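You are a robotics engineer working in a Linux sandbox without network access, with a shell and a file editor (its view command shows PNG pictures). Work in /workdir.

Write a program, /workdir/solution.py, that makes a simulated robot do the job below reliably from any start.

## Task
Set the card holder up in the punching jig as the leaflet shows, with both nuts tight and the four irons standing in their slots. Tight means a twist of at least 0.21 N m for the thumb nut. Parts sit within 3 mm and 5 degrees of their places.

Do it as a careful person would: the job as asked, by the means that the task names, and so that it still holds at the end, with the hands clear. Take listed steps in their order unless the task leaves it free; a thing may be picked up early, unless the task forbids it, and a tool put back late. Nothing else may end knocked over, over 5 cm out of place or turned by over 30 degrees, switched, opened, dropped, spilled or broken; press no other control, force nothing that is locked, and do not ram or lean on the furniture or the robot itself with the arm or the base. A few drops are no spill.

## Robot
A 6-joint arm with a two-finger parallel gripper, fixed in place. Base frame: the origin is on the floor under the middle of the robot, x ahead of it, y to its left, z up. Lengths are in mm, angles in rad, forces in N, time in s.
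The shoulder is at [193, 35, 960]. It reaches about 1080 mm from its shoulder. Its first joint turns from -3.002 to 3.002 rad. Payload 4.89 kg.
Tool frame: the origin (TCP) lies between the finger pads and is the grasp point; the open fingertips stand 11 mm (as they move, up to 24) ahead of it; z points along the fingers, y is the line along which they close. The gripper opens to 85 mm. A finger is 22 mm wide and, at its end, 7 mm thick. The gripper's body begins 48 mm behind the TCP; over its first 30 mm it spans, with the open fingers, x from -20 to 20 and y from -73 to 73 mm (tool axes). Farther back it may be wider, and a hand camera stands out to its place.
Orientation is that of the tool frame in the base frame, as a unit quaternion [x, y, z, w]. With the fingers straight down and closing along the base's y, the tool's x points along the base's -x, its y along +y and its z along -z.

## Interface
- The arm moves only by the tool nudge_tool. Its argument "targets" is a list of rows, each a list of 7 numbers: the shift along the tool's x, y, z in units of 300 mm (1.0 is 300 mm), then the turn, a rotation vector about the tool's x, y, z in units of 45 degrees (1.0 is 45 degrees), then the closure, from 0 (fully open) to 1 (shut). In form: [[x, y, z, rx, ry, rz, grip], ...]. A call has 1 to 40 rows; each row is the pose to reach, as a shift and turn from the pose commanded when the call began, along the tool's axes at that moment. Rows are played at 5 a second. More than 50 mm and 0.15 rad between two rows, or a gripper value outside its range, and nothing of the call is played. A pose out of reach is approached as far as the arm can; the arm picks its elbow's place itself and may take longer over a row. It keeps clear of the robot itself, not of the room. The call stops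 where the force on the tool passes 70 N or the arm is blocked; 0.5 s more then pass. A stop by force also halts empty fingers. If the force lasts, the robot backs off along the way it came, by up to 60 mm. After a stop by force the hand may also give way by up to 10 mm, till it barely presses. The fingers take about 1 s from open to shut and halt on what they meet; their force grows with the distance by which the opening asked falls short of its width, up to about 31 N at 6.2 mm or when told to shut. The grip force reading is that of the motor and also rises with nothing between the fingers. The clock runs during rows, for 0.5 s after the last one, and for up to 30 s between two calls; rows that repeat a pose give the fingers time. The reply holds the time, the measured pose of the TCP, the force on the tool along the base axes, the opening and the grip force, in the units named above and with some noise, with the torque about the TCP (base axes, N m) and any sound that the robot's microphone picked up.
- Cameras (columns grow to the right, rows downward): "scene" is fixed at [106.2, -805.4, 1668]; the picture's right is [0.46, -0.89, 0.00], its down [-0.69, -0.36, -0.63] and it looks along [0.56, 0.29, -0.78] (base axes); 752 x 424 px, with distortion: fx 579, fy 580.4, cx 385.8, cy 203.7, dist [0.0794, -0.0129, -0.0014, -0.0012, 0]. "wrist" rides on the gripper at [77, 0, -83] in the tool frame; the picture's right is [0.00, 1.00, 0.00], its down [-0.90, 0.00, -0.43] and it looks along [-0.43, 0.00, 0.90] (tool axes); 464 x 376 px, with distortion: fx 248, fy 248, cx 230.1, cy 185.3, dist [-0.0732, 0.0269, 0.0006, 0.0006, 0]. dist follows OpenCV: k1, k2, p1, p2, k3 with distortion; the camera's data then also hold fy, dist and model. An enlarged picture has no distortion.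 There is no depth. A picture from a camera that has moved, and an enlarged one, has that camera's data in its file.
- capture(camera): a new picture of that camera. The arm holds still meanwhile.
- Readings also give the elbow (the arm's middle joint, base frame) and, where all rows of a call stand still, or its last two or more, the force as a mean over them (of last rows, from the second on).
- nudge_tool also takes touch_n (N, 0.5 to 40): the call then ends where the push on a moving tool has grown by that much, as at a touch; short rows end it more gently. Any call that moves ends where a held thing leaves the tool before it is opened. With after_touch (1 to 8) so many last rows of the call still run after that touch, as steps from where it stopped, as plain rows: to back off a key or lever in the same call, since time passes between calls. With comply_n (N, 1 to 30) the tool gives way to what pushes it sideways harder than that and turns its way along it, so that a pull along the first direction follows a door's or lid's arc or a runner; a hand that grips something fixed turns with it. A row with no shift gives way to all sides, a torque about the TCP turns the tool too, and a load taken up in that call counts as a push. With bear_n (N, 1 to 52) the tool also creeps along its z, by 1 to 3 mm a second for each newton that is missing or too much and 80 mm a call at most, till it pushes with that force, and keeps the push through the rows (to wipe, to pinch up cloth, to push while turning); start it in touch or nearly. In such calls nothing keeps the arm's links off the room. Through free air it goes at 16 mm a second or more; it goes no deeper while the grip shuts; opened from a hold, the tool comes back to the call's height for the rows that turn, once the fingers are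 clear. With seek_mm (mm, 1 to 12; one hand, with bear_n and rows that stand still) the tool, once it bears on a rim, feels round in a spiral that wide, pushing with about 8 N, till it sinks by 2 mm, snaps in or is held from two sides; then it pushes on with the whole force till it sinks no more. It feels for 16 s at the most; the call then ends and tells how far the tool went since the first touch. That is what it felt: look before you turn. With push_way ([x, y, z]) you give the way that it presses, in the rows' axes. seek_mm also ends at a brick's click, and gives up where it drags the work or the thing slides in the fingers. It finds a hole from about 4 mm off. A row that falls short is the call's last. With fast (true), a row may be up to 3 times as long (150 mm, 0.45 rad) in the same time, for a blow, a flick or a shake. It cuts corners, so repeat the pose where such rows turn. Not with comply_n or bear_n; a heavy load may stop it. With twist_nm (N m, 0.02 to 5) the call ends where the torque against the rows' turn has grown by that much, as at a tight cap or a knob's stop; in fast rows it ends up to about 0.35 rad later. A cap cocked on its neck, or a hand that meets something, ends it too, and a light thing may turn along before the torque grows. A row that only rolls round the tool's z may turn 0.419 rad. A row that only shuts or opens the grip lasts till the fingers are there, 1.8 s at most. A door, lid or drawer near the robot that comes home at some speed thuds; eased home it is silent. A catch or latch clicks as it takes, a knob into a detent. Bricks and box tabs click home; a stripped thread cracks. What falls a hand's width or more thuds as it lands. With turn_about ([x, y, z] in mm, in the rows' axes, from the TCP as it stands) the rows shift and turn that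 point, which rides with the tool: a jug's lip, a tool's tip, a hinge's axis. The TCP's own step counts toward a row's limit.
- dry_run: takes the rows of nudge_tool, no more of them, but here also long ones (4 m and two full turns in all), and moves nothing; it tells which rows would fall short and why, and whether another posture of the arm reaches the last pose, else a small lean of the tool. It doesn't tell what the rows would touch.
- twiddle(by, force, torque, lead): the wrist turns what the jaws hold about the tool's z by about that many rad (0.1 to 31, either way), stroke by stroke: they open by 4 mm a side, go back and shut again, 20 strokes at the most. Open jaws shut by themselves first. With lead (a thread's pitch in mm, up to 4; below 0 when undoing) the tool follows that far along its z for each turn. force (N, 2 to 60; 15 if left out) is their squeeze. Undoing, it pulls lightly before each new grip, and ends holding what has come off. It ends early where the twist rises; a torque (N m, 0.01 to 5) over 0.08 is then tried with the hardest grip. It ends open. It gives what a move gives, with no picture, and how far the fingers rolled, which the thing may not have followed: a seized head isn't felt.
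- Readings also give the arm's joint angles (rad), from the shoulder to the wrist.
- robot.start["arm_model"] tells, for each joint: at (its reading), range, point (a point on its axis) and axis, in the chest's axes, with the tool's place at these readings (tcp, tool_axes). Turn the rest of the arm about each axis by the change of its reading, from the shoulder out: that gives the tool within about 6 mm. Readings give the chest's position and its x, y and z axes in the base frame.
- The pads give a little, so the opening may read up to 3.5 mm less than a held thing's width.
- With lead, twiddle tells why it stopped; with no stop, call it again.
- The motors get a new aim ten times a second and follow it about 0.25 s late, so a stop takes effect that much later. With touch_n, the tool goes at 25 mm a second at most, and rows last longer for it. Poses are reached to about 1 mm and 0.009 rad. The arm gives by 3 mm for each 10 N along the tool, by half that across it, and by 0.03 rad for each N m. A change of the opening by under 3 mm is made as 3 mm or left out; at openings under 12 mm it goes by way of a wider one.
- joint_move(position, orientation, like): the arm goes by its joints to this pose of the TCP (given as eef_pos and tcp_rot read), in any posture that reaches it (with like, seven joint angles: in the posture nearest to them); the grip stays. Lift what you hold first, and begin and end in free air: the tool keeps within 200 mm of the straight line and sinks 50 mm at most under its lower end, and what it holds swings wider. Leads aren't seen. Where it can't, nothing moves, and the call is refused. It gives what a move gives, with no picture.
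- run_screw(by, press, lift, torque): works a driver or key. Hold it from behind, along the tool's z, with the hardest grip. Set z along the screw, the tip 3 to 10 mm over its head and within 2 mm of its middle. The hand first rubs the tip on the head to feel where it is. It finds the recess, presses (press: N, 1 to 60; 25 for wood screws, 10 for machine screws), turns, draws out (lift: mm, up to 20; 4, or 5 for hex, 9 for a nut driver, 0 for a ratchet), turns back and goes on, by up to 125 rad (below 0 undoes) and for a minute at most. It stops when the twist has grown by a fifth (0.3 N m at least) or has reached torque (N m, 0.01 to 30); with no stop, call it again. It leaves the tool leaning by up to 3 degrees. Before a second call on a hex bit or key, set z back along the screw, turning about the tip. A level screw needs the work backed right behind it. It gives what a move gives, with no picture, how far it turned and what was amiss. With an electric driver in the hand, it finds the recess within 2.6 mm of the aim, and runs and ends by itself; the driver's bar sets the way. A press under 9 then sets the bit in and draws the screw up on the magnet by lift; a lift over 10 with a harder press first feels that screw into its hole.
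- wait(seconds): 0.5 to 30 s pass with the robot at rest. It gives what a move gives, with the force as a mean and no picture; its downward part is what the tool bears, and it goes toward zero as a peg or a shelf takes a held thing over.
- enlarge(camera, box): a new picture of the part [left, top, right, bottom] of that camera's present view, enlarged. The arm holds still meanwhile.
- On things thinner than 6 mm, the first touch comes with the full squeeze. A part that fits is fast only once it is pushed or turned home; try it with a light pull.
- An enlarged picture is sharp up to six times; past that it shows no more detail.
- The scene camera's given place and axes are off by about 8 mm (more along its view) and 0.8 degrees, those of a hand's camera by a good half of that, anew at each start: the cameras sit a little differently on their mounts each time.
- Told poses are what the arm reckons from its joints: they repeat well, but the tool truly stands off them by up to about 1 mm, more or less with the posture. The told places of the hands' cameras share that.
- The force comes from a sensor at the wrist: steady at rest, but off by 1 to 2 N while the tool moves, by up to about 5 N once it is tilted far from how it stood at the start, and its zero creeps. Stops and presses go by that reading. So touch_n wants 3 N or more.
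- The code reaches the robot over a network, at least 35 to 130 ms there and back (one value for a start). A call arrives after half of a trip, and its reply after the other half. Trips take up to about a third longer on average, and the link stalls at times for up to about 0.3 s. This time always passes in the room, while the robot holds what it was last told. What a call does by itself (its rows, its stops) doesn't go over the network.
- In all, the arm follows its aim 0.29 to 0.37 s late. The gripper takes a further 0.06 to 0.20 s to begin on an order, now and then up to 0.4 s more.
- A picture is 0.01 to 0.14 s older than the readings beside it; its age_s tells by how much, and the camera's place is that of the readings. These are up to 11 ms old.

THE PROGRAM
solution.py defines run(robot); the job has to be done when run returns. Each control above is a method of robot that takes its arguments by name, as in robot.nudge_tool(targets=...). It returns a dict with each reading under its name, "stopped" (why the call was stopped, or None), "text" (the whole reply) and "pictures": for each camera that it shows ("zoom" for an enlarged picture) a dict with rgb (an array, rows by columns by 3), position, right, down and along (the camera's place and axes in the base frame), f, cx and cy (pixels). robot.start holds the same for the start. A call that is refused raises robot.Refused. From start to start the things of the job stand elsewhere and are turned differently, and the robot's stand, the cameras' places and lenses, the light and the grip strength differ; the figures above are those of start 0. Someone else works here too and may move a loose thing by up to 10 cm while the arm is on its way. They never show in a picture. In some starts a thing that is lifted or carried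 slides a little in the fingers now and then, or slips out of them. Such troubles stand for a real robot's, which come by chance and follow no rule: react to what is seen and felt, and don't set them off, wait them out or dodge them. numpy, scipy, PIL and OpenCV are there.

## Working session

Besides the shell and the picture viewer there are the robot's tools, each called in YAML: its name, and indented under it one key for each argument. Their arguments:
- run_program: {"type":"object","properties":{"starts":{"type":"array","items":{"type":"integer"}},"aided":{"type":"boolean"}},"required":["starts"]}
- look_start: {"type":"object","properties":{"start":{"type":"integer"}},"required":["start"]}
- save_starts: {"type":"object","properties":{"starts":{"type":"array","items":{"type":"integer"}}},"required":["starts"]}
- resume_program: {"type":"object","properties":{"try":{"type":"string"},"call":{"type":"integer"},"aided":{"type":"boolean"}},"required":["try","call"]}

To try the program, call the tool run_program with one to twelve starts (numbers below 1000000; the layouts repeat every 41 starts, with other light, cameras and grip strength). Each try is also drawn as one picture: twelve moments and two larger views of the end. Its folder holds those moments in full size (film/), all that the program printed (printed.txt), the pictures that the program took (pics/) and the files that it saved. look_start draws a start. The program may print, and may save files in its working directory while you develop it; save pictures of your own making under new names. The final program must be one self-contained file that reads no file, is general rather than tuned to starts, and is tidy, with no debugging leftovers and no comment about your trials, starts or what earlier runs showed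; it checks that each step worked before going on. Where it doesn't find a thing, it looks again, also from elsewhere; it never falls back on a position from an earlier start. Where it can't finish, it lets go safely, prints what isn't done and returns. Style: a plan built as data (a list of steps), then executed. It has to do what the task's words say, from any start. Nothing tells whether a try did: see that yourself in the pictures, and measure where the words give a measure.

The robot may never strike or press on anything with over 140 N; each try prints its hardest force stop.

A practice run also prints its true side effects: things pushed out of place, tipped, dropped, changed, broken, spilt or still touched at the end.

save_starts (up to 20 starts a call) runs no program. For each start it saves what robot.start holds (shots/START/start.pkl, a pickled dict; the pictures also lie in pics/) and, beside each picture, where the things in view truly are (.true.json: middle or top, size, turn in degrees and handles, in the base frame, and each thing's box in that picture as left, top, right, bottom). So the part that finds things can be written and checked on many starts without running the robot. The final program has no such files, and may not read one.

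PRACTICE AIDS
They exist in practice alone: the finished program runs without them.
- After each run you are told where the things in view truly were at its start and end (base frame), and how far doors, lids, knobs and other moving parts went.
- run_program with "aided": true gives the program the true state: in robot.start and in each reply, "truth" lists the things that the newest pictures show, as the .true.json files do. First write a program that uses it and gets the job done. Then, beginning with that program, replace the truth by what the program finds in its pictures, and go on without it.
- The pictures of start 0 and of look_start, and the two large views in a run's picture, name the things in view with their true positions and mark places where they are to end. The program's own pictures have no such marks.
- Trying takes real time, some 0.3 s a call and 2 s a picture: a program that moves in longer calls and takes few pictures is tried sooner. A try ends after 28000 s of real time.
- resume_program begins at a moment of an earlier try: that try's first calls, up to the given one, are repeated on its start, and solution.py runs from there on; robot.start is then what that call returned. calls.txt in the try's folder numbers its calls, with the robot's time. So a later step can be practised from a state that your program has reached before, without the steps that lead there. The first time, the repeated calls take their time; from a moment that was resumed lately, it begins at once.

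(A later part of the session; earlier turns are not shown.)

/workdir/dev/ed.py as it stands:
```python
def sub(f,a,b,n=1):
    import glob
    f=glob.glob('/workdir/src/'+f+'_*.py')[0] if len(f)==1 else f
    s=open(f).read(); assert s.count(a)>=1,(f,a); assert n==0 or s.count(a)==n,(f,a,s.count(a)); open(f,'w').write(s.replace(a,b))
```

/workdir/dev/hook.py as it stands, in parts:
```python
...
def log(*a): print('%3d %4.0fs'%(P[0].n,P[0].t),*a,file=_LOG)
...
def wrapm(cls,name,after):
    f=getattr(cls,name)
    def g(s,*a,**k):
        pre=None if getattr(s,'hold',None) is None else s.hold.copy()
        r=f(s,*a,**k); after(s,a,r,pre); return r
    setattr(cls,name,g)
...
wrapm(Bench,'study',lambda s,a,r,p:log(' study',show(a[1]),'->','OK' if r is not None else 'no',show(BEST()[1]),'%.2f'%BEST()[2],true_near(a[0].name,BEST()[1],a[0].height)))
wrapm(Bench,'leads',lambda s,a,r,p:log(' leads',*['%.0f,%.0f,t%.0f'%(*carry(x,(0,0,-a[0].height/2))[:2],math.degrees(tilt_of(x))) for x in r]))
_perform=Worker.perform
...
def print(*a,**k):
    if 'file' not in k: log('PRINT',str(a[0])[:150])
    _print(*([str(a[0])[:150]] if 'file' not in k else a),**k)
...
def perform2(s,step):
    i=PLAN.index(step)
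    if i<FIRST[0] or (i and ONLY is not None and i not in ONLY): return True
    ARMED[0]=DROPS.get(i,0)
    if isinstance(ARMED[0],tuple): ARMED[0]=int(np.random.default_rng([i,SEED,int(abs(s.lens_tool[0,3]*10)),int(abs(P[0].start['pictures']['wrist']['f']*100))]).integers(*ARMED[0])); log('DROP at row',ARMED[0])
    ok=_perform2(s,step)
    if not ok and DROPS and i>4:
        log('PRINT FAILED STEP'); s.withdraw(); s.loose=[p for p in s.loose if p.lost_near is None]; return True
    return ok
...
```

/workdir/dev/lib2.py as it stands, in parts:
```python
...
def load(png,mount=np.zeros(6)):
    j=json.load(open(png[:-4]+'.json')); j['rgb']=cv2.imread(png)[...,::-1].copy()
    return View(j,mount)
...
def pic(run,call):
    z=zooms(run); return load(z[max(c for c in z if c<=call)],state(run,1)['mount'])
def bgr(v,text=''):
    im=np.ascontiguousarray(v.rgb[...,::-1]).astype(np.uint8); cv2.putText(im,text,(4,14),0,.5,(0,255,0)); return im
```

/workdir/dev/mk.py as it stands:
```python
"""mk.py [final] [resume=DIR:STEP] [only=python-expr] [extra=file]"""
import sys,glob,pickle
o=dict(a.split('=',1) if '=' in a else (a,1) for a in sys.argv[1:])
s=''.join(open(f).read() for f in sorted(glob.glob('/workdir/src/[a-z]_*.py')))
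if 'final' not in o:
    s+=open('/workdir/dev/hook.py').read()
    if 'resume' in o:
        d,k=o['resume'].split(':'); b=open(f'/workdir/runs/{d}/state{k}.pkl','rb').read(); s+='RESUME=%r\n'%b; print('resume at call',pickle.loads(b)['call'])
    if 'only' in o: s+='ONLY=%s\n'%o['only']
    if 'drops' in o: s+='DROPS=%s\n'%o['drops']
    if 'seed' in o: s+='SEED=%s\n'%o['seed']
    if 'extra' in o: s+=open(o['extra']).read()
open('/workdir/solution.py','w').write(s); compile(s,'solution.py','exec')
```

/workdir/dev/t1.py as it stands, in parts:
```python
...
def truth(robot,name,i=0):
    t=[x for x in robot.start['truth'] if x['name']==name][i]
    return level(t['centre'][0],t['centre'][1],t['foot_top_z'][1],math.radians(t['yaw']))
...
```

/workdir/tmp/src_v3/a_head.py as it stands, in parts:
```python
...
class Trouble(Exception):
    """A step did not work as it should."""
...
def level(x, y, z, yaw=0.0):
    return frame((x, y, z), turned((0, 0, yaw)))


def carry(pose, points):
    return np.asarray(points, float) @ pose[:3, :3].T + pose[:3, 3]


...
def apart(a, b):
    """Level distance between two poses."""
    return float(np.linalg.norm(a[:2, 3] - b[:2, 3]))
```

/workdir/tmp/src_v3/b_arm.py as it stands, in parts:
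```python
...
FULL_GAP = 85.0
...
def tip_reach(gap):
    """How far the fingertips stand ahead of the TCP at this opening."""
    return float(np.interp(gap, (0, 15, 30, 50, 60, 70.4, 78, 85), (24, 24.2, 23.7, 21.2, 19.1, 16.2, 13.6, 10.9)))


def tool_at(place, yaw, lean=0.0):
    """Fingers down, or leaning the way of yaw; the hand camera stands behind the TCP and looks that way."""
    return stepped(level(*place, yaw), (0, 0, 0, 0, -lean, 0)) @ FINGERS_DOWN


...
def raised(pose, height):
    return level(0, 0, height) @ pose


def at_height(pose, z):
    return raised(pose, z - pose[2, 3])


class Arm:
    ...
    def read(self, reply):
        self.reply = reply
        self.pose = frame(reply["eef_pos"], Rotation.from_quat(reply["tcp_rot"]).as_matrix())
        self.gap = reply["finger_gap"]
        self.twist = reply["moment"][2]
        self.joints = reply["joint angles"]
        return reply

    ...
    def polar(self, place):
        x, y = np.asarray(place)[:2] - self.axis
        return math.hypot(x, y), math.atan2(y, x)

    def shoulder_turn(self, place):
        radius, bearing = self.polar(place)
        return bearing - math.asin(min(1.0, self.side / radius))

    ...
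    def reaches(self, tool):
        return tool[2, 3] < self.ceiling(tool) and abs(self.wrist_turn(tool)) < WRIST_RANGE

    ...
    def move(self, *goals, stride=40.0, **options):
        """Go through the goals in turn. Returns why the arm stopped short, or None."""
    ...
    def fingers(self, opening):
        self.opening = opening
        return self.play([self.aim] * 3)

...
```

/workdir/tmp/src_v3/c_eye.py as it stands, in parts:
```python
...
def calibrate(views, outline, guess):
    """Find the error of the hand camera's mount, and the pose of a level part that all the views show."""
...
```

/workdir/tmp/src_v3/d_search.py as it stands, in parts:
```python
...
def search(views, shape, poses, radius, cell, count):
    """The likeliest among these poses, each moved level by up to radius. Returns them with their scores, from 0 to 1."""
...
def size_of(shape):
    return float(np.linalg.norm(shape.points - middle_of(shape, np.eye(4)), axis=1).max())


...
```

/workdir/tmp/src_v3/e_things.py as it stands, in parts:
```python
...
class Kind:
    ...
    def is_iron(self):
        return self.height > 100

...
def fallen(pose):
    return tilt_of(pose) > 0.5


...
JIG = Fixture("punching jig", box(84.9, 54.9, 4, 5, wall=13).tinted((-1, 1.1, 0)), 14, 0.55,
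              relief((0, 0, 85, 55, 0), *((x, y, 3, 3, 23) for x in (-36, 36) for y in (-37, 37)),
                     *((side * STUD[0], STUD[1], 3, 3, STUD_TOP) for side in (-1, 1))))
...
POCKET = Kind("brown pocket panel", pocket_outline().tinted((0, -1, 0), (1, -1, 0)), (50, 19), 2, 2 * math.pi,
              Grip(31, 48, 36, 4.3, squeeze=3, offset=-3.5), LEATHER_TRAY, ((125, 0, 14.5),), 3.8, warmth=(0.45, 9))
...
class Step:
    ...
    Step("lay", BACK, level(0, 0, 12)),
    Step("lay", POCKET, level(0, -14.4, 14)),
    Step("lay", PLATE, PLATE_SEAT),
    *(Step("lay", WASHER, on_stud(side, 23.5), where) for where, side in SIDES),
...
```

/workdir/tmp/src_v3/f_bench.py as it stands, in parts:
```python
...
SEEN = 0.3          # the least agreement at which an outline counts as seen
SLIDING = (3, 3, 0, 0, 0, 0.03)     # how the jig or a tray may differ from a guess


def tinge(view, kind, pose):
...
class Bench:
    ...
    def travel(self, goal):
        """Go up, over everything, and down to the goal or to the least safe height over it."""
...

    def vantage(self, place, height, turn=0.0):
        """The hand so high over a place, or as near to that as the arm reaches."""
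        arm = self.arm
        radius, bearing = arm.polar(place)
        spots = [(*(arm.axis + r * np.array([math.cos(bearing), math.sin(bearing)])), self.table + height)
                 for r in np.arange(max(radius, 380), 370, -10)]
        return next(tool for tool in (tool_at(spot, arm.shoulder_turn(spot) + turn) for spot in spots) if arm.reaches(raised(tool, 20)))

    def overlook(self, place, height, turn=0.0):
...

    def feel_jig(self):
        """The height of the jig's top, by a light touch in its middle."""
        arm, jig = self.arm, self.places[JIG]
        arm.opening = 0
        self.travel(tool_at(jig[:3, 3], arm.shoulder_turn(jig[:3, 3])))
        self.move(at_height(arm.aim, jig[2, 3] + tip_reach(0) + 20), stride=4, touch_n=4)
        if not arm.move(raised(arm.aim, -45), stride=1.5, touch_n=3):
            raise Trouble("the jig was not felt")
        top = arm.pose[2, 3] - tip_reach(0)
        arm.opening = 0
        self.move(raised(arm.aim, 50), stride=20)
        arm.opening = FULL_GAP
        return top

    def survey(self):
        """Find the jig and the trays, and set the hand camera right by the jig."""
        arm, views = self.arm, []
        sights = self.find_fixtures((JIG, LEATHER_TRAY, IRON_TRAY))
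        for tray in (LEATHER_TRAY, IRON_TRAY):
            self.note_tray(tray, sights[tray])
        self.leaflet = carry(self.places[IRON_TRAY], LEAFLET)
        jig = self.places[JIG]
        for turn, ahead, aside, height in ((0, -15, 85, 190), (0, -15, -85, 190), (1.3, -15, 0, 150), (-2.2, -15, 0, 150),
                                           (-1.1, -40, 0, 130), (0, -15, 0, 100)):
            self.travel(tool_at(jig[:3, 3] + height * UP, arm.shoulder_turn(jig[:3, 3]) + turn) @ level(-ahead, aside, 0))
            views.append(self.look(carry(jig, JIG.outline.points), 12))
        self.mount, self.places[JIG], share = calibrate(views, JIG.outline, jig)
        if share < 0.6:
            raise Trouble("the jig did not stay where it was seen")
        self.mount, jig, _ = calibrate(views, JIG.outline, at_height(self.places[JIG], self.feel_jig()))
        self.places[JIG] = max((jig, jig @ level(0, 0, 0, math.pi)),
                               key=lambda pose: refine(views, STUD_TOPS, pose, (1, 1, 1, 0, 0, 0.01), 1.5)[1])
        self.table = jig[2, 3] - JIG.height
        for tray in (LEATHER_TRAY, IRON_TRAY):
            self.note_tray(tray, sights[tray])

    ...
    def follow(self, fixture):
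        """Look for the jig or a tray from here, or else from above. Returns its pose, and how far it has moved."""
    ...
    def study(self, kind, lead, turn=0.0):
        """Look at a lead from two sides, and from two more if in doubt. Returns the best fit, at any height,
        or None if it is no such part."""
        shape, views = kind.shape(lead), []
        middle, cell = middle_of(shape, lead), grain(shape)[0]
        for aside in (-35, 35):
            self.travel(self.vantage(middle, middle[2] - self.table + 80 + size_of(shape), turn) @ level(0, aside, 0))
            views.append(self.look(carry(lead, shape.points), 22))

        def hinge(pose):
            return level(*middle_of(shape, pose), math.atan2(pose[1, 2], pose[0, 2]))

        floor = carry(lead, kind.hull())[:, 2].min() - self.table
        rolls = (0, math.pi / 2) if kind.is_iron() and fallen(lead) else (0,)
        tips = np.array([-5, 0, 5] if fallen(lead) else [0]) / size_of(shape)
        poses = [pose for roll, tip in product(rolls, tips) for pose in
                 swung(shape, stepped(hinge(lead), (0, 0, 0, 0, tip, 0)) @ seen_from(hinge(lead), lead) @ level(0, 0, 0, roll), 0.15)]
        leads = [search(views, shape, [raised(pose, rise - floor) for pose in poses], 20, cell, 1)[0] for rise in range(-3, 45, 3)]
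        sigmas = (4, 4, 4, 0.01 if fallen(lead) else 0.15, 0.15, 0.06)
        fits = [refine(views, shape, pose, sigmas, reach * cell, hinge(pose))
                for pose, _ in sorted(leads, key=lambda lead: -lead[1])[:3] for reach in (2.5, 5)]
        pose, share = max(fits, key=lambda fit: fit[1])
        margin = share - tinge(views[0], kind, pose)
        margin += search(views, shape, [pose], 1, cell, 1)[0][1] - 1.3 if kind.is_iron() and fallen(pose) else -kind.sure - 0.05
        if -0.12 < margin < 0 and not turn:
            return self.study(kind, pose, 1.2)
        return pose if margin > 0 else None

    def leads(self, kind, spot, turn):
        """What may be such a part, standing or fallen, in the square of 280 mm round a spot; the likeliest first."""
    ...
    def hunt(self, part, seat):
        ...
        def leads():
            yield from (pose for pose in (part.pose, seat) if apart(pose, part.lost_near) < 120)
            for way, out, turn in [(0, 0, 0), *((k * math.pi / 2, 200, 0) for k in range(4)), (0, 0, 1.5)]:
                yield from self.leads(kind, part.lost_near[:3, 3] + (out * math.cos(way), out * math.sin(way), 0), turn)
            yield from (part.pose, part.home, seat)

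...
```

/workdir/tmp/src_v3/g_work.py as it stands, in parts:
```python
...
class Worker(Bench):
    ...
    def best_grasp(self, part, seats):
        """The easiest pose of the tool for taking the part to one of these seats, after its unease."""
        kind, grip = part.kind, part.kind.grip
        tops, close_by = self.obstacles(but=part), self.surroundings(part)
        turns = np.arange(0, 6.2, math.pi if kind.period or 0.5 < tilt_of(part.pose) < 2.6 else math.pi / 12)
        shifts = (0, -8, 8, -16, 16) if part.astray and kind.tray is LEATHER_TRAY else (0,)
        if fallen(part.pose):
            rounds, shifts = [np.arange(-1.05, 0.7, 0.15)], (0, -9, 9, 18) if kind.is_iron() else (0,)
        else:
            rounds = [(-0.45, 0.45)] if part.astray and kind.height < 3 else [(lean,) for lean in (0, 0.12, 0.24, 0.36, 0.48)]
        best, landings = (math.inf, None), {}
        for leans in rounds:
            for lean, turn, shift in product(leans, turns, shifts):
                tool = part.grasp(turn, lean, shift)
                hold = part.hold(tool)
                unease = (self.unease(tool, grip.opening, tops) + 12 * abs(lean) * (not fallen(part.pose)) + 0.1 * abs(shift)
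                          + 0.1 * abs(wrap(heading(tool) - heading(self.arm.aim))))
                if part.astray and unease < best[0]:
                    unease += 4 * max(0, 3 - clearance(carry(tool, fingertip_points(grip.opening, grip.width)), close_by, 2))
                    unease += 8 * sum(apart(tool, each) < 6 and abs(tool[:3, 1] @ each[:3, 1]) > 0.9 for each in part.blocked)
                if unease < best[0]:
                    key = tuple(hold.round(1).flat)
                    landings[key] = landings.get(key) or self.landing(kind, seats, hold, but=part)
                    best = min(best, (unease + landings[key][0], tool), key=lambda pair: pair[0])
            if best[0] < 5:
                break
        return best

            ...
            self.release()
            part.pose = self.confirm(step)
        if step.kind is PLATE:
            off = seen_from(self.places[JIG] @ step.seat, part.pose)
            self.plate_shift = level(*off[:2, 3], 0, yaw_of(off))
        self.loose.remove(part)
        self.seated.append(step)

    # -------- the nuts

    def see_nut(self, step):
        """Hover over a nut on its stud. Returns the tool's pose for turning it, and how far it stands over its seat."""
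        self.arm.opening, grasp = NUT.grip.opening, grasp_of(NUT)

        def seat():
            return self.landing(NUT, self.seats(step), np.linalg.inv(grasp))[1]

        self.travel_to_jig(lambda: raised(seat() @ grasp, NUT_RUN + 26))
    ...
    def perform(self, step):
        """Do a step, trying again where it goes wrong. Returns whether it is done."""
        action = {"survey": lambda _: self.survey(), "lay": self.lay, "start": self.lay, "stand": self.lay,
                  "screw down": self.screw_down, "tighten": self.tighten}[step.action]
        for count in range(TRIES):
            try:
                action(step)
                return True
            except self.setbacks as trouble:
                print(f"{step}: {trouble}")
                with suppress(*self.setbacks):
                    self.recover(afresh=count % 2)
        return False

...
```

```bash
cd /workdir && cat dev/lib2.py; grep -n -A8 "STEP 3 " runs/031_start47/log.txt runs/031_start48/log.txt runs/027_start5/log.txt | cut -c1-170; grep -n -A22 "STEP 3 " runs/032_start43/log.txt | cut -c1-170; ls runs/031_start47/pics | head -80 | tr '\n' ' '
```

```text
import pickle,json,glob,time,sys,os
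sys.path.insert(0,'/workdir/dev'); from mont import mont
exec(''.join(open(f).read() for f in sorted(glob.glob('/workdir/src/[a-z]_*.py'))))
def view_of(d):
    v=View.__new__(View); v.__dict__.update(d); v.rgb=v.rgb.astype(np.float32); return v
def load(png,mount=np.zeros(6)):
    j=json.load(open(png[:-4]+'.json')); j['rgb']=cv2.imread(png)[...,::-1].copy()
    return View(j,mount)
def show(p): return '[%.2f %.2f %.2f | %.2f tilt %.2f]'%(*p[:3,3],math.degrees(yaw_of(p)),math.degrees(tilt_of(p)))
CAM=frame((77,0,-83),np.array([[0,1,0],[-.903,0,-.43],[-.43,0,.903]]).T)
def draw(v,outl,pose,im=None,col=(0,255,0)):
    if im is None: im=np.ascontiguousarray(v.rgb[...,::-1]).astype(np.uint8)
    for p in v.project(carry(pose,outl.seen(carry(np.linalg.inv(pose),v.eye)).points)): cv2.circle(im,(int(p[0]*16),int(p[1]*16)),12,col,-1,cv2.LINE_AA,4)
    return im
def plan(v,T,x,z,half=75,cell=.4,y=0):
    s=np.arange(-half,half,cell); X,Y=np.meshgrid(s+x,y-s)
    px=v.project(carry(T,np.stack([X,Y,0*X+z],-1))); im=np.ascontiguousarray(v.sample(px)[...,::-1]).astype(np.uint8)
    for g in range(-200,201,10):
        c=int((g-x+half)/cell); r=int((half-g+y)/cell)
        if 0<=c<im.shape[1]: cv2.line(im,(c,0),(c,6),(0,255,0),1); (g%20==0) and cv2.putText(im,str(g),(c-8,16),0,.3,(0,255,0))
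        if 0<=r<im.shape[0]: cv2.line(im,(0,r),(6,r),(0,255,0),1); (g%20==0) and cv2.putText(im,str(g),(8,r+3),0,.3,(0,255,0))
    return im
import re
def zooms(run):
    calls=[int(l.split()[0]) for l in open(f'/workdir/runs/{run}/calls.txt') if 'enlarge' in l]
    fs=sorted(glob.glob(f'/workdir/runs/{run}/pics/*_zoom.png'),key=lambda x:int(os.path.basename(x).split('_')[0]))
    assert len(calls)==len(fs),(len(calls),len(fs)); return dict(zip(calls,fs))
def state(run,k): return pickle.load(open(f'/workdir/runs/{run}/state{k}.pkl','rb'))
def pic(run,call):
    z=zooms(run); return load(z[max(c for c in z if c<=call)],state(run,1)['mount'])
def bgr(v,text=''):
    im=np.ascontiguousarray(v.rgb[...,::-1]).astype(np.uint8); cv2.putText(im,text,(4,14),0,.5,(0,255,0)); return im
runs/031_start47/log.txt:14: 79  136s STEP 3 lay the brown pocket panel (real 120s)
runs/031_start47/log.txt-15- 84  143s  found [522.8 -45.7 764.1 y-85.6 t0.0] 0.94 T[0.2 0.7 0.9] y-0 t0
runs/031_start47/log.txt-16- 96  160s  held  steady[0.3 -0.7 0.3 y0.3 t0.5]0.80 slid[0.0 -0.7 0.8 y0.3 t0.1]0.72 gap 31.4 T[-0.4  1.1  0.9] y-1 t0
runs/031_start47/log.txt-17-103  174s  insert short 2.9 [-0.1  0. ] [0.0, -0.2, 1.0]
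runs/031_start47/log.txt-18-106  177s  placed [-0.2 -0.8 -0.6 y0.1 t0.0] 0.47 T[0.  1.2 0.3] y0 t5
runs/031_start47/log.txt-19-106  177s STEP 4 lay the clear guide plate (real 159s)
runs/031_start47/log.txt-20-111  185s  found [552.6 -412.2 785.3 y-88.4 t0.0] 0.87 T[-0.6  1.2 -2.2] y-1 t0
runs/031_start47/log.txt-21-120  199s  glance punching jig 0.32 [0.3 0.5 0.0 y-0.1 t0.0]
runs/031_start47/log.txt-22-121  199s  held  steady[0.9 0.1 -0.3 y0.1 t0.8]0.83 slid[0.9 0.1 -0.3 y0.1 t0.8]0.83 gap 19.5 T[-1.3  1.1 -2.6] y-0 t0
--
runs/031_start48/log.txt:14: 81  137s STEP 3 lay the brown pocket panel (real 116s)
runs/031_start48/log.txt-15- 84  141s  found [598.3 -123.1 765.1 y-80.9 t0.0] 1.00 T[-1.3  0.1 -0.1] y-0 t0
runs/031_start48/log.txt-16- 94  154s  held  steady[0.4 1.8 -0.1 y0.3 t0.3]0.77 slid[0.1 1.8 0.0 y0.3 t0.4]0.72 gap 31.2 T[-0.2  1.2 -0.2] y-0 t0
runs/031_start48/log.txt-17- 97  162s  insert short 3.5 [ 0.6 -0. ] [0.3, -0.3, 1.2]
runs/031_start48/log.txt-18-100  165s  placed [-0.2 0.1 -0.4 y0.5 t0.0] 0.48 T[-0.4  1.3 -0.2] y-0 t5
runs/031_start48/log.txt-19-100  165s STEP 4 lay the clear guide plate (real 144s)
runs/031_start48/log.txt-20-105  172s  found [611.6 -537.8 785.9 y-93.2 t0.0] 0.91 T[-0.6  0.8 -2.8] y0 t0
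runs/031_start48/log.txt-21-113  185s  glance punching jig 0.32 [0.5 0.2 0.0 y0.0 t0.0]
runs/031_start48/log.txt-22-114  185s  held  steady[0.3 -0.1 -0.1 y-0.1 t0.7]0.85 slid[0.3 -0.1 -0.2 y-0.1 t0.7]0.86 gap 19.5 T[-1.5  1.  -2.5] y-0 t0
--
runs/027_start5/log.txt:18:100  160s STEP 3 lay the brown pocket panel (real 118s)
runs/027_start5/log.txt-19-104  165s  found [532.6 -23.3 764.5 y-92.1 t0.0] 1.00 T[0.4 0.3 0.5] y0 t0
runs/027_start5/log.txt-20-117  185s  held  steady[1.0 0.3 -0.2 y0.1 t0.2]0.88 slid[0.0 0.3 0.1 y-0.1 t0.4]0.53 gap 31.2 T[-0.9  0.1  0.6] y0 t0
runs/027_start5/log.txt-21-123  197s  insert short 3.0 [-0.  0.] [0.0, 1.2, 0.8]
runs/027_start5/log.txt-22-127  200s  placed [0.3 -0.2 -1.0 y-0.3 t0.0] 0.50 T[-0.7  0.6  0.2] y-0 t5
runs/027_start5/log.txt-23-127  200s STEP 4 lay the clear guide plate (real 152s)
runs/027_start5/log.txt-24-132  206s  found [555.8 -399.1 785.2 y-86.4 t0.0] 0.92 T[ 0.2 -0.9 -2.1] y0 t0
runs/027_start5/log.txt-25-142  221s  held  steady[0.3 0.6 0.1 y-0.1 t0.6]0.77 slid[0.3 0.5 0.3 y-0.1 t0.4]0.80 gap 19.6 T[-0.4 -1.  -2.3] y-0 t0
runs/027_start5/log.txt-26-146  229s  insert short 7.6 [ 0.1 -0.2] [0.0, 0.4, -1.3]
21: 92  148s STEP 3 lay the brown pocket panel (real 127s)
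22- 96  153s  glance leather tray 0.41 [-1.9 2.4 0.0 y-0.3 t0.0]
23- 99  158s  NOT FOUND [572.0 -147.5 764.2 y-84.5 t0.0] 1.00 T[ 0.  62.5  0.8] y-10 t0
24-105  165s  study [572.0 -147.5 764.2 y-84.5 t0.0] -> no [567.1 -126.6 783.2 y-87.0 t9.3] 0.19 T[  5.   41.7 -18.2] y-8 t0
25-117  180s  study [628.0 -228.6 777.8 y-172.4 t1.4] -> OK [628.1 -228.6 776.5 y-172.3 t1.0] 0.49 T[-56.1 143.6 -11.5] y77 t0
26-117  180s  study [628.6 -229.1 777.7 y-172.6 t0.0] -> OK [628.1 -228.6 776.5 y-172.3 t1.0] 0.49 T[-56.1 143.6 -11.5] y77 t0
27-117  180s PRINT BELIEF SHIFT 65 4.4 -0.16
28-117  180s STEP 4 lay the clear guide plate (real 148s)
29-120  185s  glance iron tray 0.09 [-26.4 13.7 0.0 y9.0 t0.0]
30-123  188s  NOT FOUND [610.9 -471.3 785.3 y-91.7 t0.0] 0.77 T[-0.9 -1.7 -2.2] y1 t0
31-128  195s  found [611.2 -471.8 785.2 y-91.1 t0.0] 0.94 T[-1.2 -1.2 -2.1] y0 t0
32-137  210s  glance punching jig 0.34 [0.0 0.3 0.0 y-0.0 t0.0]
33-138  210s  held  steady[-0.4 -0.6 0.2 y0.2 t0.3]0.85 slid[-0.4 -0.5 0.1 y0.2 t0.8]0.83 gap 19.9 T[-0.9 -0.4 -2. ] y0 t0
34-147  226s  insert short -0.2 [ 0.5 -0.1] [0.7, -0.4, -0.2]
35-150  229s  placed [0.0 -0.9 -0.1 y0.1 t0.0] 0.65 T[-0.5 -0.3 -3.7] y1 t2
36-150  229s DROP at row 12
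37-150  229s STEP 13 stand the left narrow stitching iron (real 186s)
38-154  235s  found [530.2 -525.6 859.9 y-91.4 t0.0] 0.95 T[-0.2 -0.4  0.1] y0 t1
39-161  249s    STOP nudge_tool INJECTED: the held thing left the tool [614.3, -409.6, 917.1]
40-161  249s    SOUND heard: thud
41-161  249s PRINT stand the left narrow stitching iron: the arm stopped: INJECTED: the held thing left the tool
42-168  255s  leads 600,-519,t90 648,-275,t90 580,-388,t90 609,-304,t90 602,-388,t90 648,-299,t90
43-174  264s  study [653.0 -518.4 761.7 y-89.4 t90.0] -> OK [651.4 -517.7 759.5 y-91.1 t94.9] 0.52 T[ 0.9 -1.3 -1. ] y0 t94
000_scene.json 000_scene.png 000_wrist.json 000_wrist.png 001_scene.json 001_scene.png 005_zoom.json 005_zoom.png 006_scene.json 006_scene.png 010_zoom.json 010_zoom.png 011_scene.json 011_scene.png 015_zoom.json 015_zoom.png 019_zoom.json 019_zoom.png 022_zoom.json 022_zoom.png 026_zoom.json 026_zoom.png 031_zoom.json 031_zoom.png 035_zoom.json 035_zoom.png 039_zoom.json 039_zoom.png 050_zoom.json 050_zoom.png 062_zoom.json 062_zoom.png 063_zoom.json 063_zoom.png 070_zoom.json 070_zoom.png 074_zoom.json 074_zoom.png 088_zoom.json 088_zoom.png 089_zoom.json 089_zoom.png 099_zoom.json 099_zoom.png 105_zoom.json 105_zoom.png 118_zoom.json 118_zoom.png 119_zoom.json 119_zoom.png 130_zoom.json 130_zoom.png 134_zoom.json 134_zoom.png 136_zoom.json 136_zoom.png 146_zoom.json 146_zoom.png 147_zoom.json 147_zoom.png 158_zoom.json 158_zoom.png 162_zoom.json 162_zoom.png 180_zoom.json 180_zoom.png 184_zoom.json 184_zoom.png 187_zoom.json 187_zoom.png 188_zoom.json 188_zoom.png 189_zoom.json 189_zoom.png 190_zoom.json 190_zoom.png 193_zoom.json 193_zoom.png 195_zoom.json 195_zoom.png 
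```

```bash
cd /workdir && for f in runs/0{27,28,29,30,31,32}_start*/log.txt; do echo -n "${f:5:12} "; awk '/STEP 3 /{s=3} /STEP 4 /{s=4} /STEP 5 /{s=5} /STEP 13 /{s=5} (s==3||s==4)&&/insert short/{printf "%s:short %s ",s,$5} (s==3||s==4)&&/placed/{printf "%s:%s %s | ",s,$9,$NF}' $f; echo; done; ls runs/031_start47; cat > dev/y2.py <<'E'
exec(open('/workdir/dev/lib2.py').read())
ims=[bgr(pic(r,c),r) for r,c in (('031_start47',106),('031_start48',100),('027_start5',127),('032_start43',117))]
cv2.imwrite('tmp/y2.png',np.vstack([np.hstack(ims[:2]),np.hstack(ims[2:])]))
E
python3 dev/y2.py
```

```text
027_start1/l 3:short 2.1 3:0.56 t0 | 
027_start14/ 3:short 2.0 3:0.85 t0 | 4:short 0.4 4:0.51 t0 | 
027_start18/ 3:short 2.4 3:0.88 t0 | 4:short -0.0 4:0.84 t0 | 
027_start4/l 3:short 2.4 3:0.94 t0 | 4:short -0.1 4:0.92 t0 | 
027_start5/l 3:short 3.0 3:0.50 t5 | 4:short 7.6 4:short -0.5 4:0.63 t0 | 
027_start8/l 3:short 2.1 3:0.88 t0 | 4:short 0.6 4:0.65 t0 | 
028_start1/l 3:short 2.2 3:0.56 t0 | 4:short -0.1 4:0.89 t0 | 
028_start11/ 3:short 2.0 3:0.80 t0 | 4:short 0.5 4:0.76 t0 | 
028_start12/ 3:short 2.8 3:0.69 t0 | 4:short 6.1 4:short 1.0 4:0.77 t1 | 
028_start13/ 3:short 2.4 3:0.88 t0 | 4:short -0.1 4:0.93 t0 | 
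028_start14/ 3:short 2.8 3:0.82 t0 | 4:short 0.0 4:0.73 t1 | 
028_start18/ 3:short 1.9 3:0.85 t0 | 4:short -0.2 4:0.76 t0 | 
028_start4/l 3:short 2.3 3:0.88 t0 | 4:short -0.1 4:0.88 t0 | 
028_start5/l 3:short 2.2 3:0.88 t0 | 4:short -0.0 4:0.95 t0 | 
029_start0/l 3:short 2.5 3:0.89 t0 | 4:short 20.6 4:short -0.3 4:0.92 t0 | 
029_start2/l 3:short 1.6 3:0.96 t0 | 
029_start3/l 4:short 0.4 4:0.70 t0 | 
029_start6/l 3:short 2.5 4:short -1.6 4:0.87 t0 | 
029_start7/l 3:short 3.0 3:0.88 t0 | 
029_start9/l 
030_start10/ 3:short 6.8 3:short 2.3 3:0.85 t0 | 4:short 0.3 4:0.93 t0 | 
030_start15/ 3:short 2.4 3:0.88 t0 | 4:short 0.1 4:0.89 t0 | 
030_start16/ 3:short 2.2 3:0.82 t0 | 4:short -0.4 4:0.79 t0 | 
030_start17/ 3:short 2.5 3:0.88 t0 | 4:short 0.2 4:0.85 t0 | 
030_start19/ 3:short 2.2 3:0.91 t0 | 4:short 0.0 4:0.78 t0 | 
030_start41/ 3:short 3.3 3:0.51 t5 | 4:short 7.7 4:short 0.6 4:0.95 t0 | 
031_start15/ 3:short 6.2 3:short 1.6 3:0.88 t0 | 4:short 0.2 4:0.90 t0 | 
031_start17/ 3:short 1.4 3:0.88 t0 | 4:short 0.0 4:0.85 t0 | 
031_start43/ 3:short 0.3 3:0.96 t0 | 4:short -0.3 4:0.77 t0 | 
031_start44/ 3:short 22.5 3:short 2.1 3:0.88 t0 | 4:short 0.3 4:0.64 t1 | 
031_start47/ 3:short 2.9 3:0.47 t5 | 4:short -0.1 4:0.91 t0 | 
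031_start48/ 3:short 3.5 3:0.48 t5 | 4:short 7.0 4:short 5.7 4:short 0.6 4:0.96 t0 | 
032_start43/ 4:short -0.2 4:0.65 t2 | 
032_start44/ 3:short 2.7 3:1.00 t0 | 4:short 0.2 4:0.66 t0 | 
032_start47/ 3:short 1.7 3:0.94 t0 | 4:short -0.3 4:0.79 t0 | 
032_start48/ 3:short 3.1 3:0.98 t0 | 4:short 0.0 4:0.93 t0 | 
032_start50/ 3:short 2.1 3:0.98 t0 | 4:short -0.3 4:0.72 t0 | 
032_start57/ 3:short 2.3 3:0.88 t0 | 4:short -0.1 4:0.98 t0 | 
calls.txt
film
film.png
log.txt
pics
printed.txt
solution.py
state0.pkl
state1.pkl
state13.pkl
state14.pkl
state15.pkl
state16.pkl
state2.pkl
state3.pkl
state4.pkl
truth.pkl
```

View /workdir/tmp/y2.png

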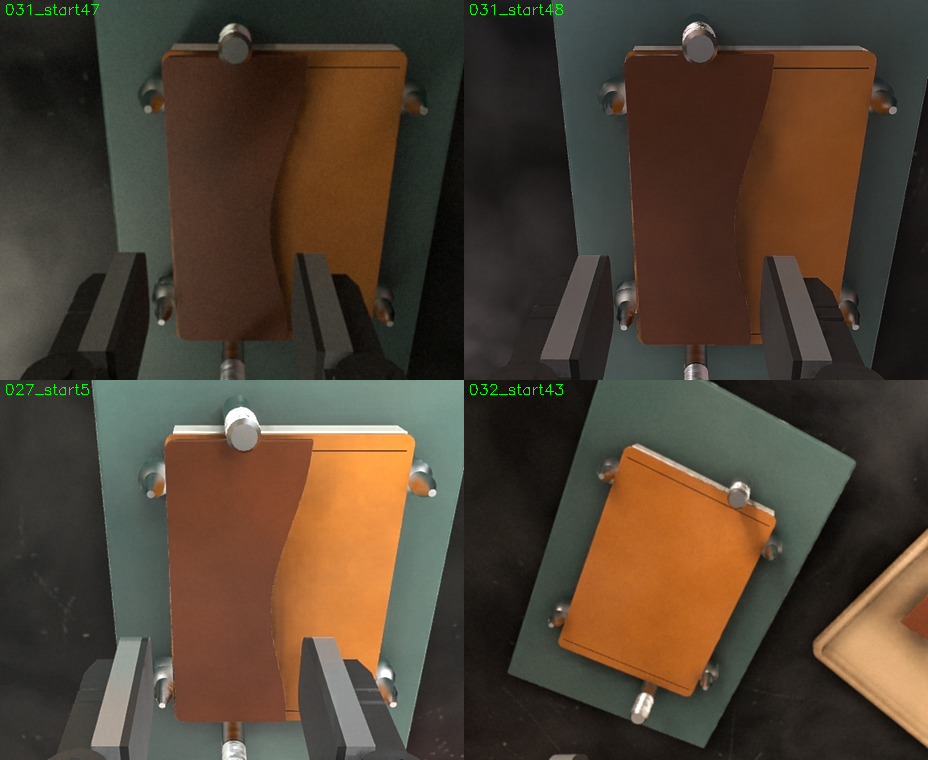

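```bash
cd /workdir && cat > dev/y3.py <<'E'
import pickle,sys
for run in sys.argv[1:]:
    f=open(f'/workdir/runs/{run}/truth.pkl','rb'); L=[]
    while True:
        try: L.append(pickle.load(f))
        except EOFError: break
    prev=None; print('==',run)
    for n,T in L:
        for t in T:
            if t['name']=='brown pocket panel':
                s=(t['centre'],t['yaw'],t.get('tilt'),t.get('foot_top_z'))
                if s!=prev: print(n,*s)
                prev=s
E
python3 dev/y3.py 031_start47 031_start48 030_start41 027_start5 028_start12 | awk '{print}' | cut -c1-120
```

```text
== 031_start47
4 [523.0, -45.0, 764.0] -86.0 0 [763.0, 765.0]
95 [661.0, -221.0, 812.0] -99.0 0 [811.0, 813.0]
106 [662.0, -221.0, 781.0] -99.0 5 [776.0, 786.0]
130 [662.0, -221.0, 777.0] -99.0 0 [776.0, 777.0]
== 031_start48
4 [597.0, -123.0, 764.0] -81.0 0 [763.0, 765.0]
93 [658.0, -310.0, 812.0] -90.0 0 [811.0, 813.0]
100 [656.0, -309.0, 781.0] -90.0 5 [776.0, 786.0]
140 [655.0, -310.0, 777.0] -91.0 0 [776.0, 778.0]
148 [655.0, -310.0, 777.0] -91.0 0 [776.0, 777.0]
379 [655.0, -310.0, 777.0] -90.0 0 [776.0, 777.0]
== 030_start41
4 [649.0, -170.0, 764.0] -97.0 0 [763.0, 765.0]
90 [773.0, -355.0, 811.0] -5.0 0 [810.0, 812.0]
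99 [773.0, -354.0, 781.0] -5.0 5 [776.0, 786.0]
143 [774.0, -353.0, 777.0] -5.0 0 [776.0, 777.0]
278 [773.0, -353.0, 777.0] -5.0 0 [776.0, 777.0]
302 [773.0, -353.0, 777.0] -5.0 0 [776.0, 778.0]
312 [773.0, -353.0, 777.0] -5.0 1 [776.0, 778.0]
394 [774.0, -353.0, 777.0] -5.0 1 [776.0, 778.0]
438 [774.0, -353.0, 777.0] -5.0 0 [776.0, 778.0]Traceback (most recent call last):
  File "/workdir/dev/y3.py", line 3, in <module>
    f=open(f'/workdir/runs/{run}/truth.pkl','rb'); L=[]
FileNotFoundError: [Errno 2] No such file or directory: '/workdir/runs/027_start5/truth.pkl'
```

```bash
cd /workdir && cat > dev/y4.py <<'E'
import glob,re,numpy as np,collections
R=collections.defaultdict(lambda:([],[]))
for f in sorted(glob.glob('runs/0[2-3][0-9]_start*/log.txt')):
    if f[5:8]<'027': continue
    prev=None
    for l in open(f):
        m=re.search(r'STEP (\d+) (.*?) \(',l)
        if m: kind=m.group(2).split()[-1] if 'panel' not in l else m.group(2).split()[-2]; continue
        m=re.search(r'study .*-> (OK|no) \[(\S+) (\S+) (\S+) y\S+ t(\S+)\] (\S+) T\[(.*?)\]',l)
        if m:
            T=np.array([float(x) for x in m.group(7).split()])
            if m.groups()==prev: continue
            prev=m.groups()
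            R[kind+('-fallen' if float(m.group(5))>28 else '')][int(np.abs(T[:2]).max()>6)].append(float(m.group(6)))
for k,(a,b) in R.items(): print(k,'TRUE',sorted(a)[:14],len(a),'\n     FALSE',sorted(b)[::-1][:8],len(b))
E
python3 dev/y4.py
```

```text
pad TRUE [0.62, 0.67, 0.68, 0.71, 0.76, 0.84, 0.86, 0.86, 0.94] 9 
     FALSE [0.25] 1
nut TRUE [0.67, 0.69, 0.78, 0.81, 0.81, 0.82, 0.83, 0.85, 0.85, 0.85, 0.86, 0.86, 0.87, 0.91] 14 
     FALSE [0.19, 0.1] 2
iron TRUE [0.77, 0.77, 0.81, 0.84, 0.85, 0.87, 0.9, 0.91, 0.92, 0.92, 0.92, 0.92, 0.94, 0.94] 22 
     FALSE [0.54, 0.54, 0.53, 0.51, 0.5, 0.49, 0.49, 0.48] 36
back TRUE [0.83, 0.87, 0.92, 0.98, 1.0] 5 
     FALSE [0.52] 1
pocket TRUE [0.55, 0.58, 0.67, 0.7, 0.73, 0.79, 0.8, 0.82, 0.88, 0.88, 0.94, 0.97, 0.97, 1.0] 14 
     FALSE [0.49, 0.25, 0.25, 0.25, 0.23, 0.22, 0.22, 0.21] 16
plate TRUE [0.62, 0.74, 0.87, 0.89, 0.91, 0.91, 0.91] 7 
     FALSE [0.15] 1
washer TRUE [0.85, 0.87, 0.87, 0.97, 1.0, 1.0] 6 
     FALSE [] 0
nut-fallen TRUE [0.62, 0.62, 0.63, 0.65, 0.65, 0.67, 0.7, 0.7, 0.72, 0.72, 0.74, 0.75, 0.76, 0.76] 17 
     FALSE [] 0
iron-fallen TRUE [0.31, 0.32, 0.34, 0.37, 0.39, 0.4, 0.42, 0.43, 0.43, 0.44, 0.44, 0.45, 0.45, 0.46] 79 
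     FALSE [0.59, 0.53, 0.5, 0.49, 0.47, 0.47, 0.46, 0.46] 161
```

```bash
cd /workdir && python3 - <<'E'
exec(open('dev/ed.py').read())
sub('f','''    def vantage(self, place, height, turn=0.0):
        """The hand so high over a place, or as near to that as the arm reaches."""
        arm = self.arm
        radius, bearing = arm.polar(place)
        spots = [(*(arm.axis + r * np.array([math.cos(bearing), math.sin(bearing)])), self.table + height)
                 for r in np.arange(max(radius, 380), 370, -10)]
        return next(tool for tool in (tool_at(spot, arm.shoulder_turn(spot) + turn) for spot in spots) if arm.reaches(raised(tool, 20)))
''','''    def vantage(self, place, height, turn=0.0, aside=0.0):
        """The hand so high over a place, or as near to that as the arm reaches."""
        arm = self.arm
        radius, bearing = arm.polar(place)
        for out in np.arange(max(radius, 380), 370, -10):
            spot = (*(arm.axis + out * np.array([math.cos(bearing), math.sin(bearing)])), self.table + height)
            tool = tool_at(spot, arm.shoulder_turn(spot) + turn) @ level(0, aside, 0)
            if arm.reaches(raised(tool, 20)):
                return tool
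        raise Trouble("the place is out of reach")
''')
sub('f','self.travel(self.vantage(middle, middle[2] - self.table + 80 + size_of(shape), turn) @ level(0, aside, 0))','self.travel(self.vantage(middle, middle[2] - self.table + 80 + size_of(shape), turn, aside))')
sub('f','''    def feel_jig(self):
        """The height of the jig's top, by a light touch in its middle."""
        arm, jig = self.arm, self.places[JIG]
        arm.opening = 0
        self.travel(tool_at(jig[:3, 3], arm.shoulder_turn(jig[:3, 3])))
        self.move(at_height(arm.aim, jig[2, 3] + tip_reach(0) + 20), stride=4, touch_n=4)
        if not arm.move(raised(arm.aim, -45), stride=1.5, touch_n=3):
            raise Trouble("the jig was not felt")
''','''    def feel(self, spot, push):
        """Press on a spot in the jig with the shut fingers. Returns the height at which they stop."""
        arm = self.arm
        arm.opening = 0
        self.travel(tool_at(spot, arm.shoulder_turn(spot)))
        self.move(at_height(arm.aim, spot[2] + tip_reach(0) + 20), stride=4, touch_n=4)
        if not arm.move(raised(arm.aim, -45), stride=1.5, touch_n=push):
            raise Trouble("the jig was not felt")
''')
sub('f','''        self.mount, jig, _ = calibrate(views, JIG.outline, at_height(self.places[JIG], self.feel_jig()))
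''','''        jig = at_height(self.places[JIG], self.feel(self.places[JIG][:3, 3], 3))
        self.mount, jig, _ = calibrate(views, JIG.outline, jig)
''')
sub('f','if kind.is_iron() and fallen(pose) else -kind.sure - 0.05','if kind.is_iron() and fallen(pose) else -max(0.54, kind.sure + 0.05)')
sub('f','''            for way, out, turn in [(0, 0, 0), *((k * math.pi / 2, 200, 0) for k in range(4)), (0, 0, 1.5)]:
                yield from self.leads(kind, part.lost_near[:3, 3] + (out * math.cos(way), out * math.sin(way), 0), turn)
''','''            for x, y, turn in [(0, 0, 0), *product((-110, 110), (-110, 110), [0]), (0, 0, 1.5)]:
                found = self.leads(kind, part.lost_near[:3, 3] + (x, y, 0), turn)
                yield from (pose for pose in found if apart(pose @ level(0, 0, -kind.height / 2), part.lost_near) < STRAY)
''')
sub('f','''SLIDING = (3, 3, 0, 0, 0, 0.03)     # how the jig or a tray may differ from a guess
''','''SLIDING = (3, 3, 0, 0, 0, 0.03)     # how the jig or a tray may differ from a guess
STRAY = 250.0       # how far a part may get from where it went missing
''')
sub('g','(0, -9, 9, 18) if kind.is_iron()','(0, -9, 9, 18, 30) if kind.is_iron()')
sub('g','''    # -------- the nuts
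''','''    def press_flat(self, step):
        """Press both ends of a panel down, as one of them may hang on a stud."""
        self.places[JIG] = self.follow(JIG)[0]
        for end in carry(self.places[JIG] @ step.seat, [(-28, -3, 0), (28, -3, 0)]):
            if self.feel(end, 9) > end[2] + 2:
                raise Trouble(f"the {step.kind.name} does not lie flat")

    # -------- the nuts
''')
sub('g','''"stand": self.lay,
                  "screw down"''','''"stand": self.lay,
                  "press down": self.press_flat, "screw down"''')
sub('e','''    Step("lay", POCKET, level(0, -14.4, 14)),
''','''    *(Step(action, POCKET, level(0, -14.4, 14)) for action in ("lay", "press down")),
''')
sub('dev/hook.py',"wrapm(Bench,'leads'","wrapm(Bench,'feel',lambda s,a,r,p:log(' feel %.1f'%(r-a[0][2])))\nwrapm(Bench,'leads'")
sub('dev/hook.py',"if not ok and DROPS and i>4","if not ok and DROPS and i>5")
E
python3 dev/mk.py resume=031_start48:4 only='[4,5]'
```

```text
resume at call 100
```

resume_program:
  try: "031_start48"
  call: 100
  aided: true

```text
start 48: the program ran to its end; ended at 293 s after 83 calls; force stops 0; side effects: none; picture: runs/033_start48/film.png
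truly, at the start (base frame, mm): punching jig middle [670.0, -310.0, 775.0], turned -90.0 degrees; punching pad middle [571.0, 126.0, 760.0], turned -82.0 degrees; tan back panel middle [584.0, 2.0, 764.0], turned -86.0 degrees; brown pocket panel middle [597.0, -123.0, 764.0], turned -81.0 degrees; clear guide plate middle [611.0, -537.0, 779.0], turned -93.0 degrees; fibre washer middle [538.0, -488.0, 765.0], turned -93.0 degrees; fibre washer middle [536.0, -538.0, 765.0], turned -93.0 degrees; narrow stitching iron middle [523.0, -677.0, 807.0], turned -93.0 degrees; narrow stitching iron middle [529.0, -588.0, 807.0], turned -93.0 degrees; wide stitching iron middle [521.0, -722.0, 807.0], turned -93.0 degrees; wide stitching iron middle [526.0, -632.0, 807.0], turned -93.0 degrees; thumb nut middle [609.0, -657.0, 770.0], turned -93.0 degrees; thumb nut middle [605.0, -717.0, 770.0], turned -93.0 degrees; leather tray middle [584.0, 2.0, 756.0], turned -84.0 degrees
truly, at the end (base frame, mm): punching jig middle [670.0, -310.0, 775.0], turned -90.0 degrees; punching pad middle [670.0, -310.0, 769.0], turned -90.0 degrees; tan back panel middle [670.0, -310.0, 775.0], turned -90.0 degrees; brown pocket panel middle [656.0, -310.0, 777.0], turned -90.0 degrees; clear guide plate middle [670.0, -310.0, 798.0], turned -90.0 degrees; fibre washer middle [538.0, -488.0, 765.0], turned -93.0 degrees; fibre washer middle [536.0, -538.0, 765.0], turned -93.0 degrees; narrow stitching iron middle [523.0, -677.0, 807.0], turned -93.0 degrees; narrow stitching iron middle [529.0, -587.0, 807.0], turned -93.0 degrees; wide stitching iron middle [521.0, -722.0, 807.0], turned -93.0 degrees; wide stitching iron middle [526.0, -632.0, 807.0], turned -93.0 degrees; thumb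 nut middle [609.0, -657.0, 770.0], turned -93.0 degrees; thumb nut middle [605.0, -717.0, 770.0], turned -93.0 degrees; tape backing scrap middle [938.0, -401.0, 750.0], its own corners [[922.0, -399.0, 750.0], [923.0, -408.0, 750.0], [952.0, -403.0, 750.0], [950.0, -396.0, 750.0]], 100% lying open; pencil middle [974.0, -388.0, 754.0], turned -176.0 degrees; iron tray middle [577.0, -605.0, 765.0], turned -93.0 degrees
press down the brown pocket panel: the brown pocket panel does not lie flat
press down the brown pocket panel: the brown pocket panel does not lie flat
lay the clear guide plate: the arm stopped: stopped in row 6: the held thing left the tool; the commanded pose is now the measured one
```

```bash
cd /workdir && cut -c1-170 runs/033_start48/log.txt; python3 dev/y3.py 033_start48
```

```text
100    0s STEP 4 press down the brown pocket panel (real 119s)
106  176s  feel 6.2
106  176s PRINT press down the brown pocket panel: the brown pocket panel does not lie flat
112  187s  feel 6.1
112  187s PRINT press down the brown pocket panel: the brown pocket panel does not lie flat
118  199s  feel -0.4
123  210s  feel -0.5
123  210s STEP 5 lay the clear guide plate (real 151s)
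128  216s  found [611.4 -537.8 786.0 y-93.2 t0.0] 0.90 T[-0.4  0.8 -2.9] y0 t0
134  226s    STOP nudge_tool stopped in row 6: the held thing left the tool; the commanded pose is  [651.6, -433.0, 859.8]
134  226s PRINT lay the clear guide plate: the arm stopped: stopped in row 6: the held thing left the tool; the commanded pose is now the measured one
142  236s  study [611.4 -537.8 786.0 y-93.2 t0.0] -> no [632.4 -523.8 784.8 y-92.3 t6.6] 0.15 T[ 0.2 31.3 -0.7] y-1 t2
148  240s  leads 636,-494,t0
154  248s  study [635.7 -494.1 784.3 y-92.8 t0.0] -> OK [633.8 -491.8 787.7 y-92.6 t2.2] 0.90 T[-1.3  0.8 -3.6] y-0 t2
157  252s  found [633.9 -491.7 787.9 y-92.6 t2.2] 0.93 T[-1.5  0.8 -3.8] y-0 t2
168  269s  glance punching jig 0.32 [-0.3 -0.1 0.0 y0.2 t0.0]
169  269s  held  steady[0.1 -0.2 -0.0 y-0.0 t0.3]0.91 slid[0.1 -0.2 -0.1 y-0.0 t0.3]0.91 gap 19.5 T[-1.3 -0.  -2.9] y-0 t1
179  287s  insert short -0.1 [-0.   0.3] [0.0, -0.3, 0.5]
182  290s  placed [0.1 -0.0 0.3 y-0.0 t0.0] 0.93 T[-1.   0.2 -2.2] y-0 t0
183  293s END real 216s
== 033_start48
101 [656.0, -309.0, 781.0] -90.0 5 [776.0, 786.0]
126 [656.0, -310.0, 777.0] -90.0 0 [776.0, 778.0]
182 [656.0, -310.0, 777.0] -90.0 0 [776.0, 777.0]
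```

```bash
cd /workdir && python3 - <<'E'
exec(open('dev/ed.py').read())
sub('f','''    def feel(self, spot, push):
        """Press on a spot in the jig with the shut fingers. Returns the height at which they stop."""''','''    def feel(self, spot, stroke=None):
        """How much higher than thought a spot in the jig stands, by a light touch. Where it stands high, it gets the stroke."""''')
sub('f','stride=1.5, touch_n=push):\n            raise Trouble("the jig was not felt")','stride=1.5, touch_n=3):\n            raise Trouble("the jig was not felt")')
sub('f','''        top = arm.pose[2, 3] - tip_reach(0)
        arm.opening = 0
        self.move(raised(arm.aim, 50), stride=20)
        arm.opening = FULL_GAP
        return top
''','''        rise = arm.pose[2, 3] - tip_reach(0) - spot[2]
        if stroke is not None and rise > FLAT:
            self.move(level(*stroke) @ arm.aim, stride=0.8)
        self.move(raised(arm.aim, 50), stride=20)
        arm.opening = FULL_GAP
        return rise
''')
sub('f','''        jig = at_height(self.places[JIG], self.feel(self.places[JIG][:3, 3], 3))
''','''        jig = raised(self.places[JIG], self.feel(self.places[JIG][:3, 3]))
''')
sub('f','''STRAY = 250.0 ''','''FLAT = 2.0          # how high a panel may stand and still lie flat
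STRAY = 250.0 ''')
sub('g','''    def press_flat(self, step):
        """Press both ends of a panel down, as one of them may hang on a stud."""
        self.places[JIG] = self.follow(JIG)[0]
        for end in carry(self.places[JIG] @ step.seat, [(-28, -3, 0), (28, -3, 0)]):
            if self.feel(end, 9) > end[2] + 2:
''','''    def smooth(self, step):
        """Feel both ends of a panel. An end that hangs on a stud is stroked off it."""
        self.places[JIG] = self.follow(JIG)[0]
        seat = self.places[JIG] @ step.seat
        for side in (-1, 1):
            if self.feel(carry(seat, (28 * side, -3, 0)), seat[:3, :3] @ (-3 * side, 0, -2.5)) > FLAT:
''')
sub('g','"press down": self.press_flat','"smooth": self.smooth')
sub('e','("lay", "press down")','("lay", "smooth")')
sub('dev/hook.py',"' feel %.1f'%(r-a[0][2])","' feel %.1f'%r")
E
grep -n "opening" src/b_arm.py; python3 dev/mk.py resume=031_start48:4 only='[4]'
```

```text
13:    """How far the fingertips stand ahead of the TCP at this opening."""
50:        self.opening = robot.start["finger_gap"]
117:        start, closure = self.aim, min(1.0, max(0.0, 1 - self.opening / FULL_GAP))
169:    def fingers(self, opening):
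170:        self.opening = opening
175:        self.opening = self.gap
resume at call 100
```

resume_program:
  try: "031_start48"
  call: 100
  aided: true

```text
start 48: the program ran to its end; ended at 205 s after 21 calls; force stops 0; side effects: none; picture: runs/034_start48/film.png
truly, at the start (base frame, mm): punching jig middle [670.0, -310.0, 775.0], turned -90.0 degrees; punching pad middle [571.0, 126.0, 760.0], turned -82.0 degrees; tan back panel middle [584.0, 2.0, 764.0], turned -86.0 degrees; brown pocket panel middle [597.0, -123.0, 764.0], turned -81.0 degrees; clear guide plate middle [611.0, -537.0, 779.0], turned -93.0 degrees; fibre washer middle [538.0, -488.0, 765.0], turned -93.0 degrees; fibre washer middle [536.0, -538.0, 765.0], turned -93.0 degrees; narrow stitching iron middle [523.0, -677.0, 807.0], turned -93.0 degrees; narrow stitching iron middle [529.0, -588.0, 807.0], turned -93.0 degrees; wide stitching iron middle [521.0, -722.0, 807.0], turned -93.0 degrees; wide stitching iron middle [526.0, -632.0, 807.0], turned -93.0 degrees; thumb nut middle [609.0, -657.0, 770.0], turned -93.0 degrees; thumb nut middle [605.0, -717.0, 770.0], turned -93.0 degrees; leather tray middle [584.0, 2.0, 756.0], turned -84.0 degrees
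truly, at the end (base frame, mm): punching jig middle [670.0, -310.0, 775.0], turned -90.0 degrees; punching pad middle [670.0, -310.0, 769.0], turned -90.0 degrees; tan back panel middle [670.0, -310.0, 775.0], turned -90.0 degrees; brown pocket panel middle [656.0, -309.0, 777.0], turned -90.0 degrees; clear guide plate middle [611.0, -537.0, 779.0], turned -93.0 degrees; fibre washer middle [538.0, -488.0, 765.0], turned -93.0 degrees; fibre washer middle [536.0, -538.0, 765.0], turned -93.0 degrees; narrow stitching iron middle [523.0, -677.0, 807.0], turned -93.0 degrees; narrow stitching iron middle [529.0, -588.0, 807.0], turned -93.0 degrees; wide stitching iron middle [521.0, -722.0, 807.0], turned -93.0 degrees; wide stitching iron middle [526.0, -632.0, 807.0], turned -93.0 degrees; thumb nut middle [609.0, -657.0, 770.0], turned -93.0 degrees; thumb nut middle [605.0, -717.0, 770.0], turned -93.0 degrees; iron tray middle [577.0, -605.0, 765.0], turned -93.0 degrees; tape backing scrap middle [938.0, -401.0, 750.0], its own corners [[922.0, -399.0, 750.0], [923.0, -408.0, 750.0], [952.0, -403.0, 750.0], [950.0, -396.0, 750.0]], 100% lying open; pencil middle [974.0, -388.0, 754.0], turned -176.0 degrees
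smooth the brown pocket panel: the brown pocket panel does not lie flat
```

```bash
cd /workdir && cut -c1-170 runs/034_start48/log.txt; python3 dev/mk.py resume=030_start41:4 only='[4]'
```

```text
100    0s STEP 4 smooth the brown pocket panel (real 0s)
107  178s  feel 6.2
107  178s PRINT smooth the brown pocket panel: the brown pocket panel does not lie flat
115  191s  feel -0.5
120  202s  feel -0.3
121  205s END real 26s
resume at call 99
```

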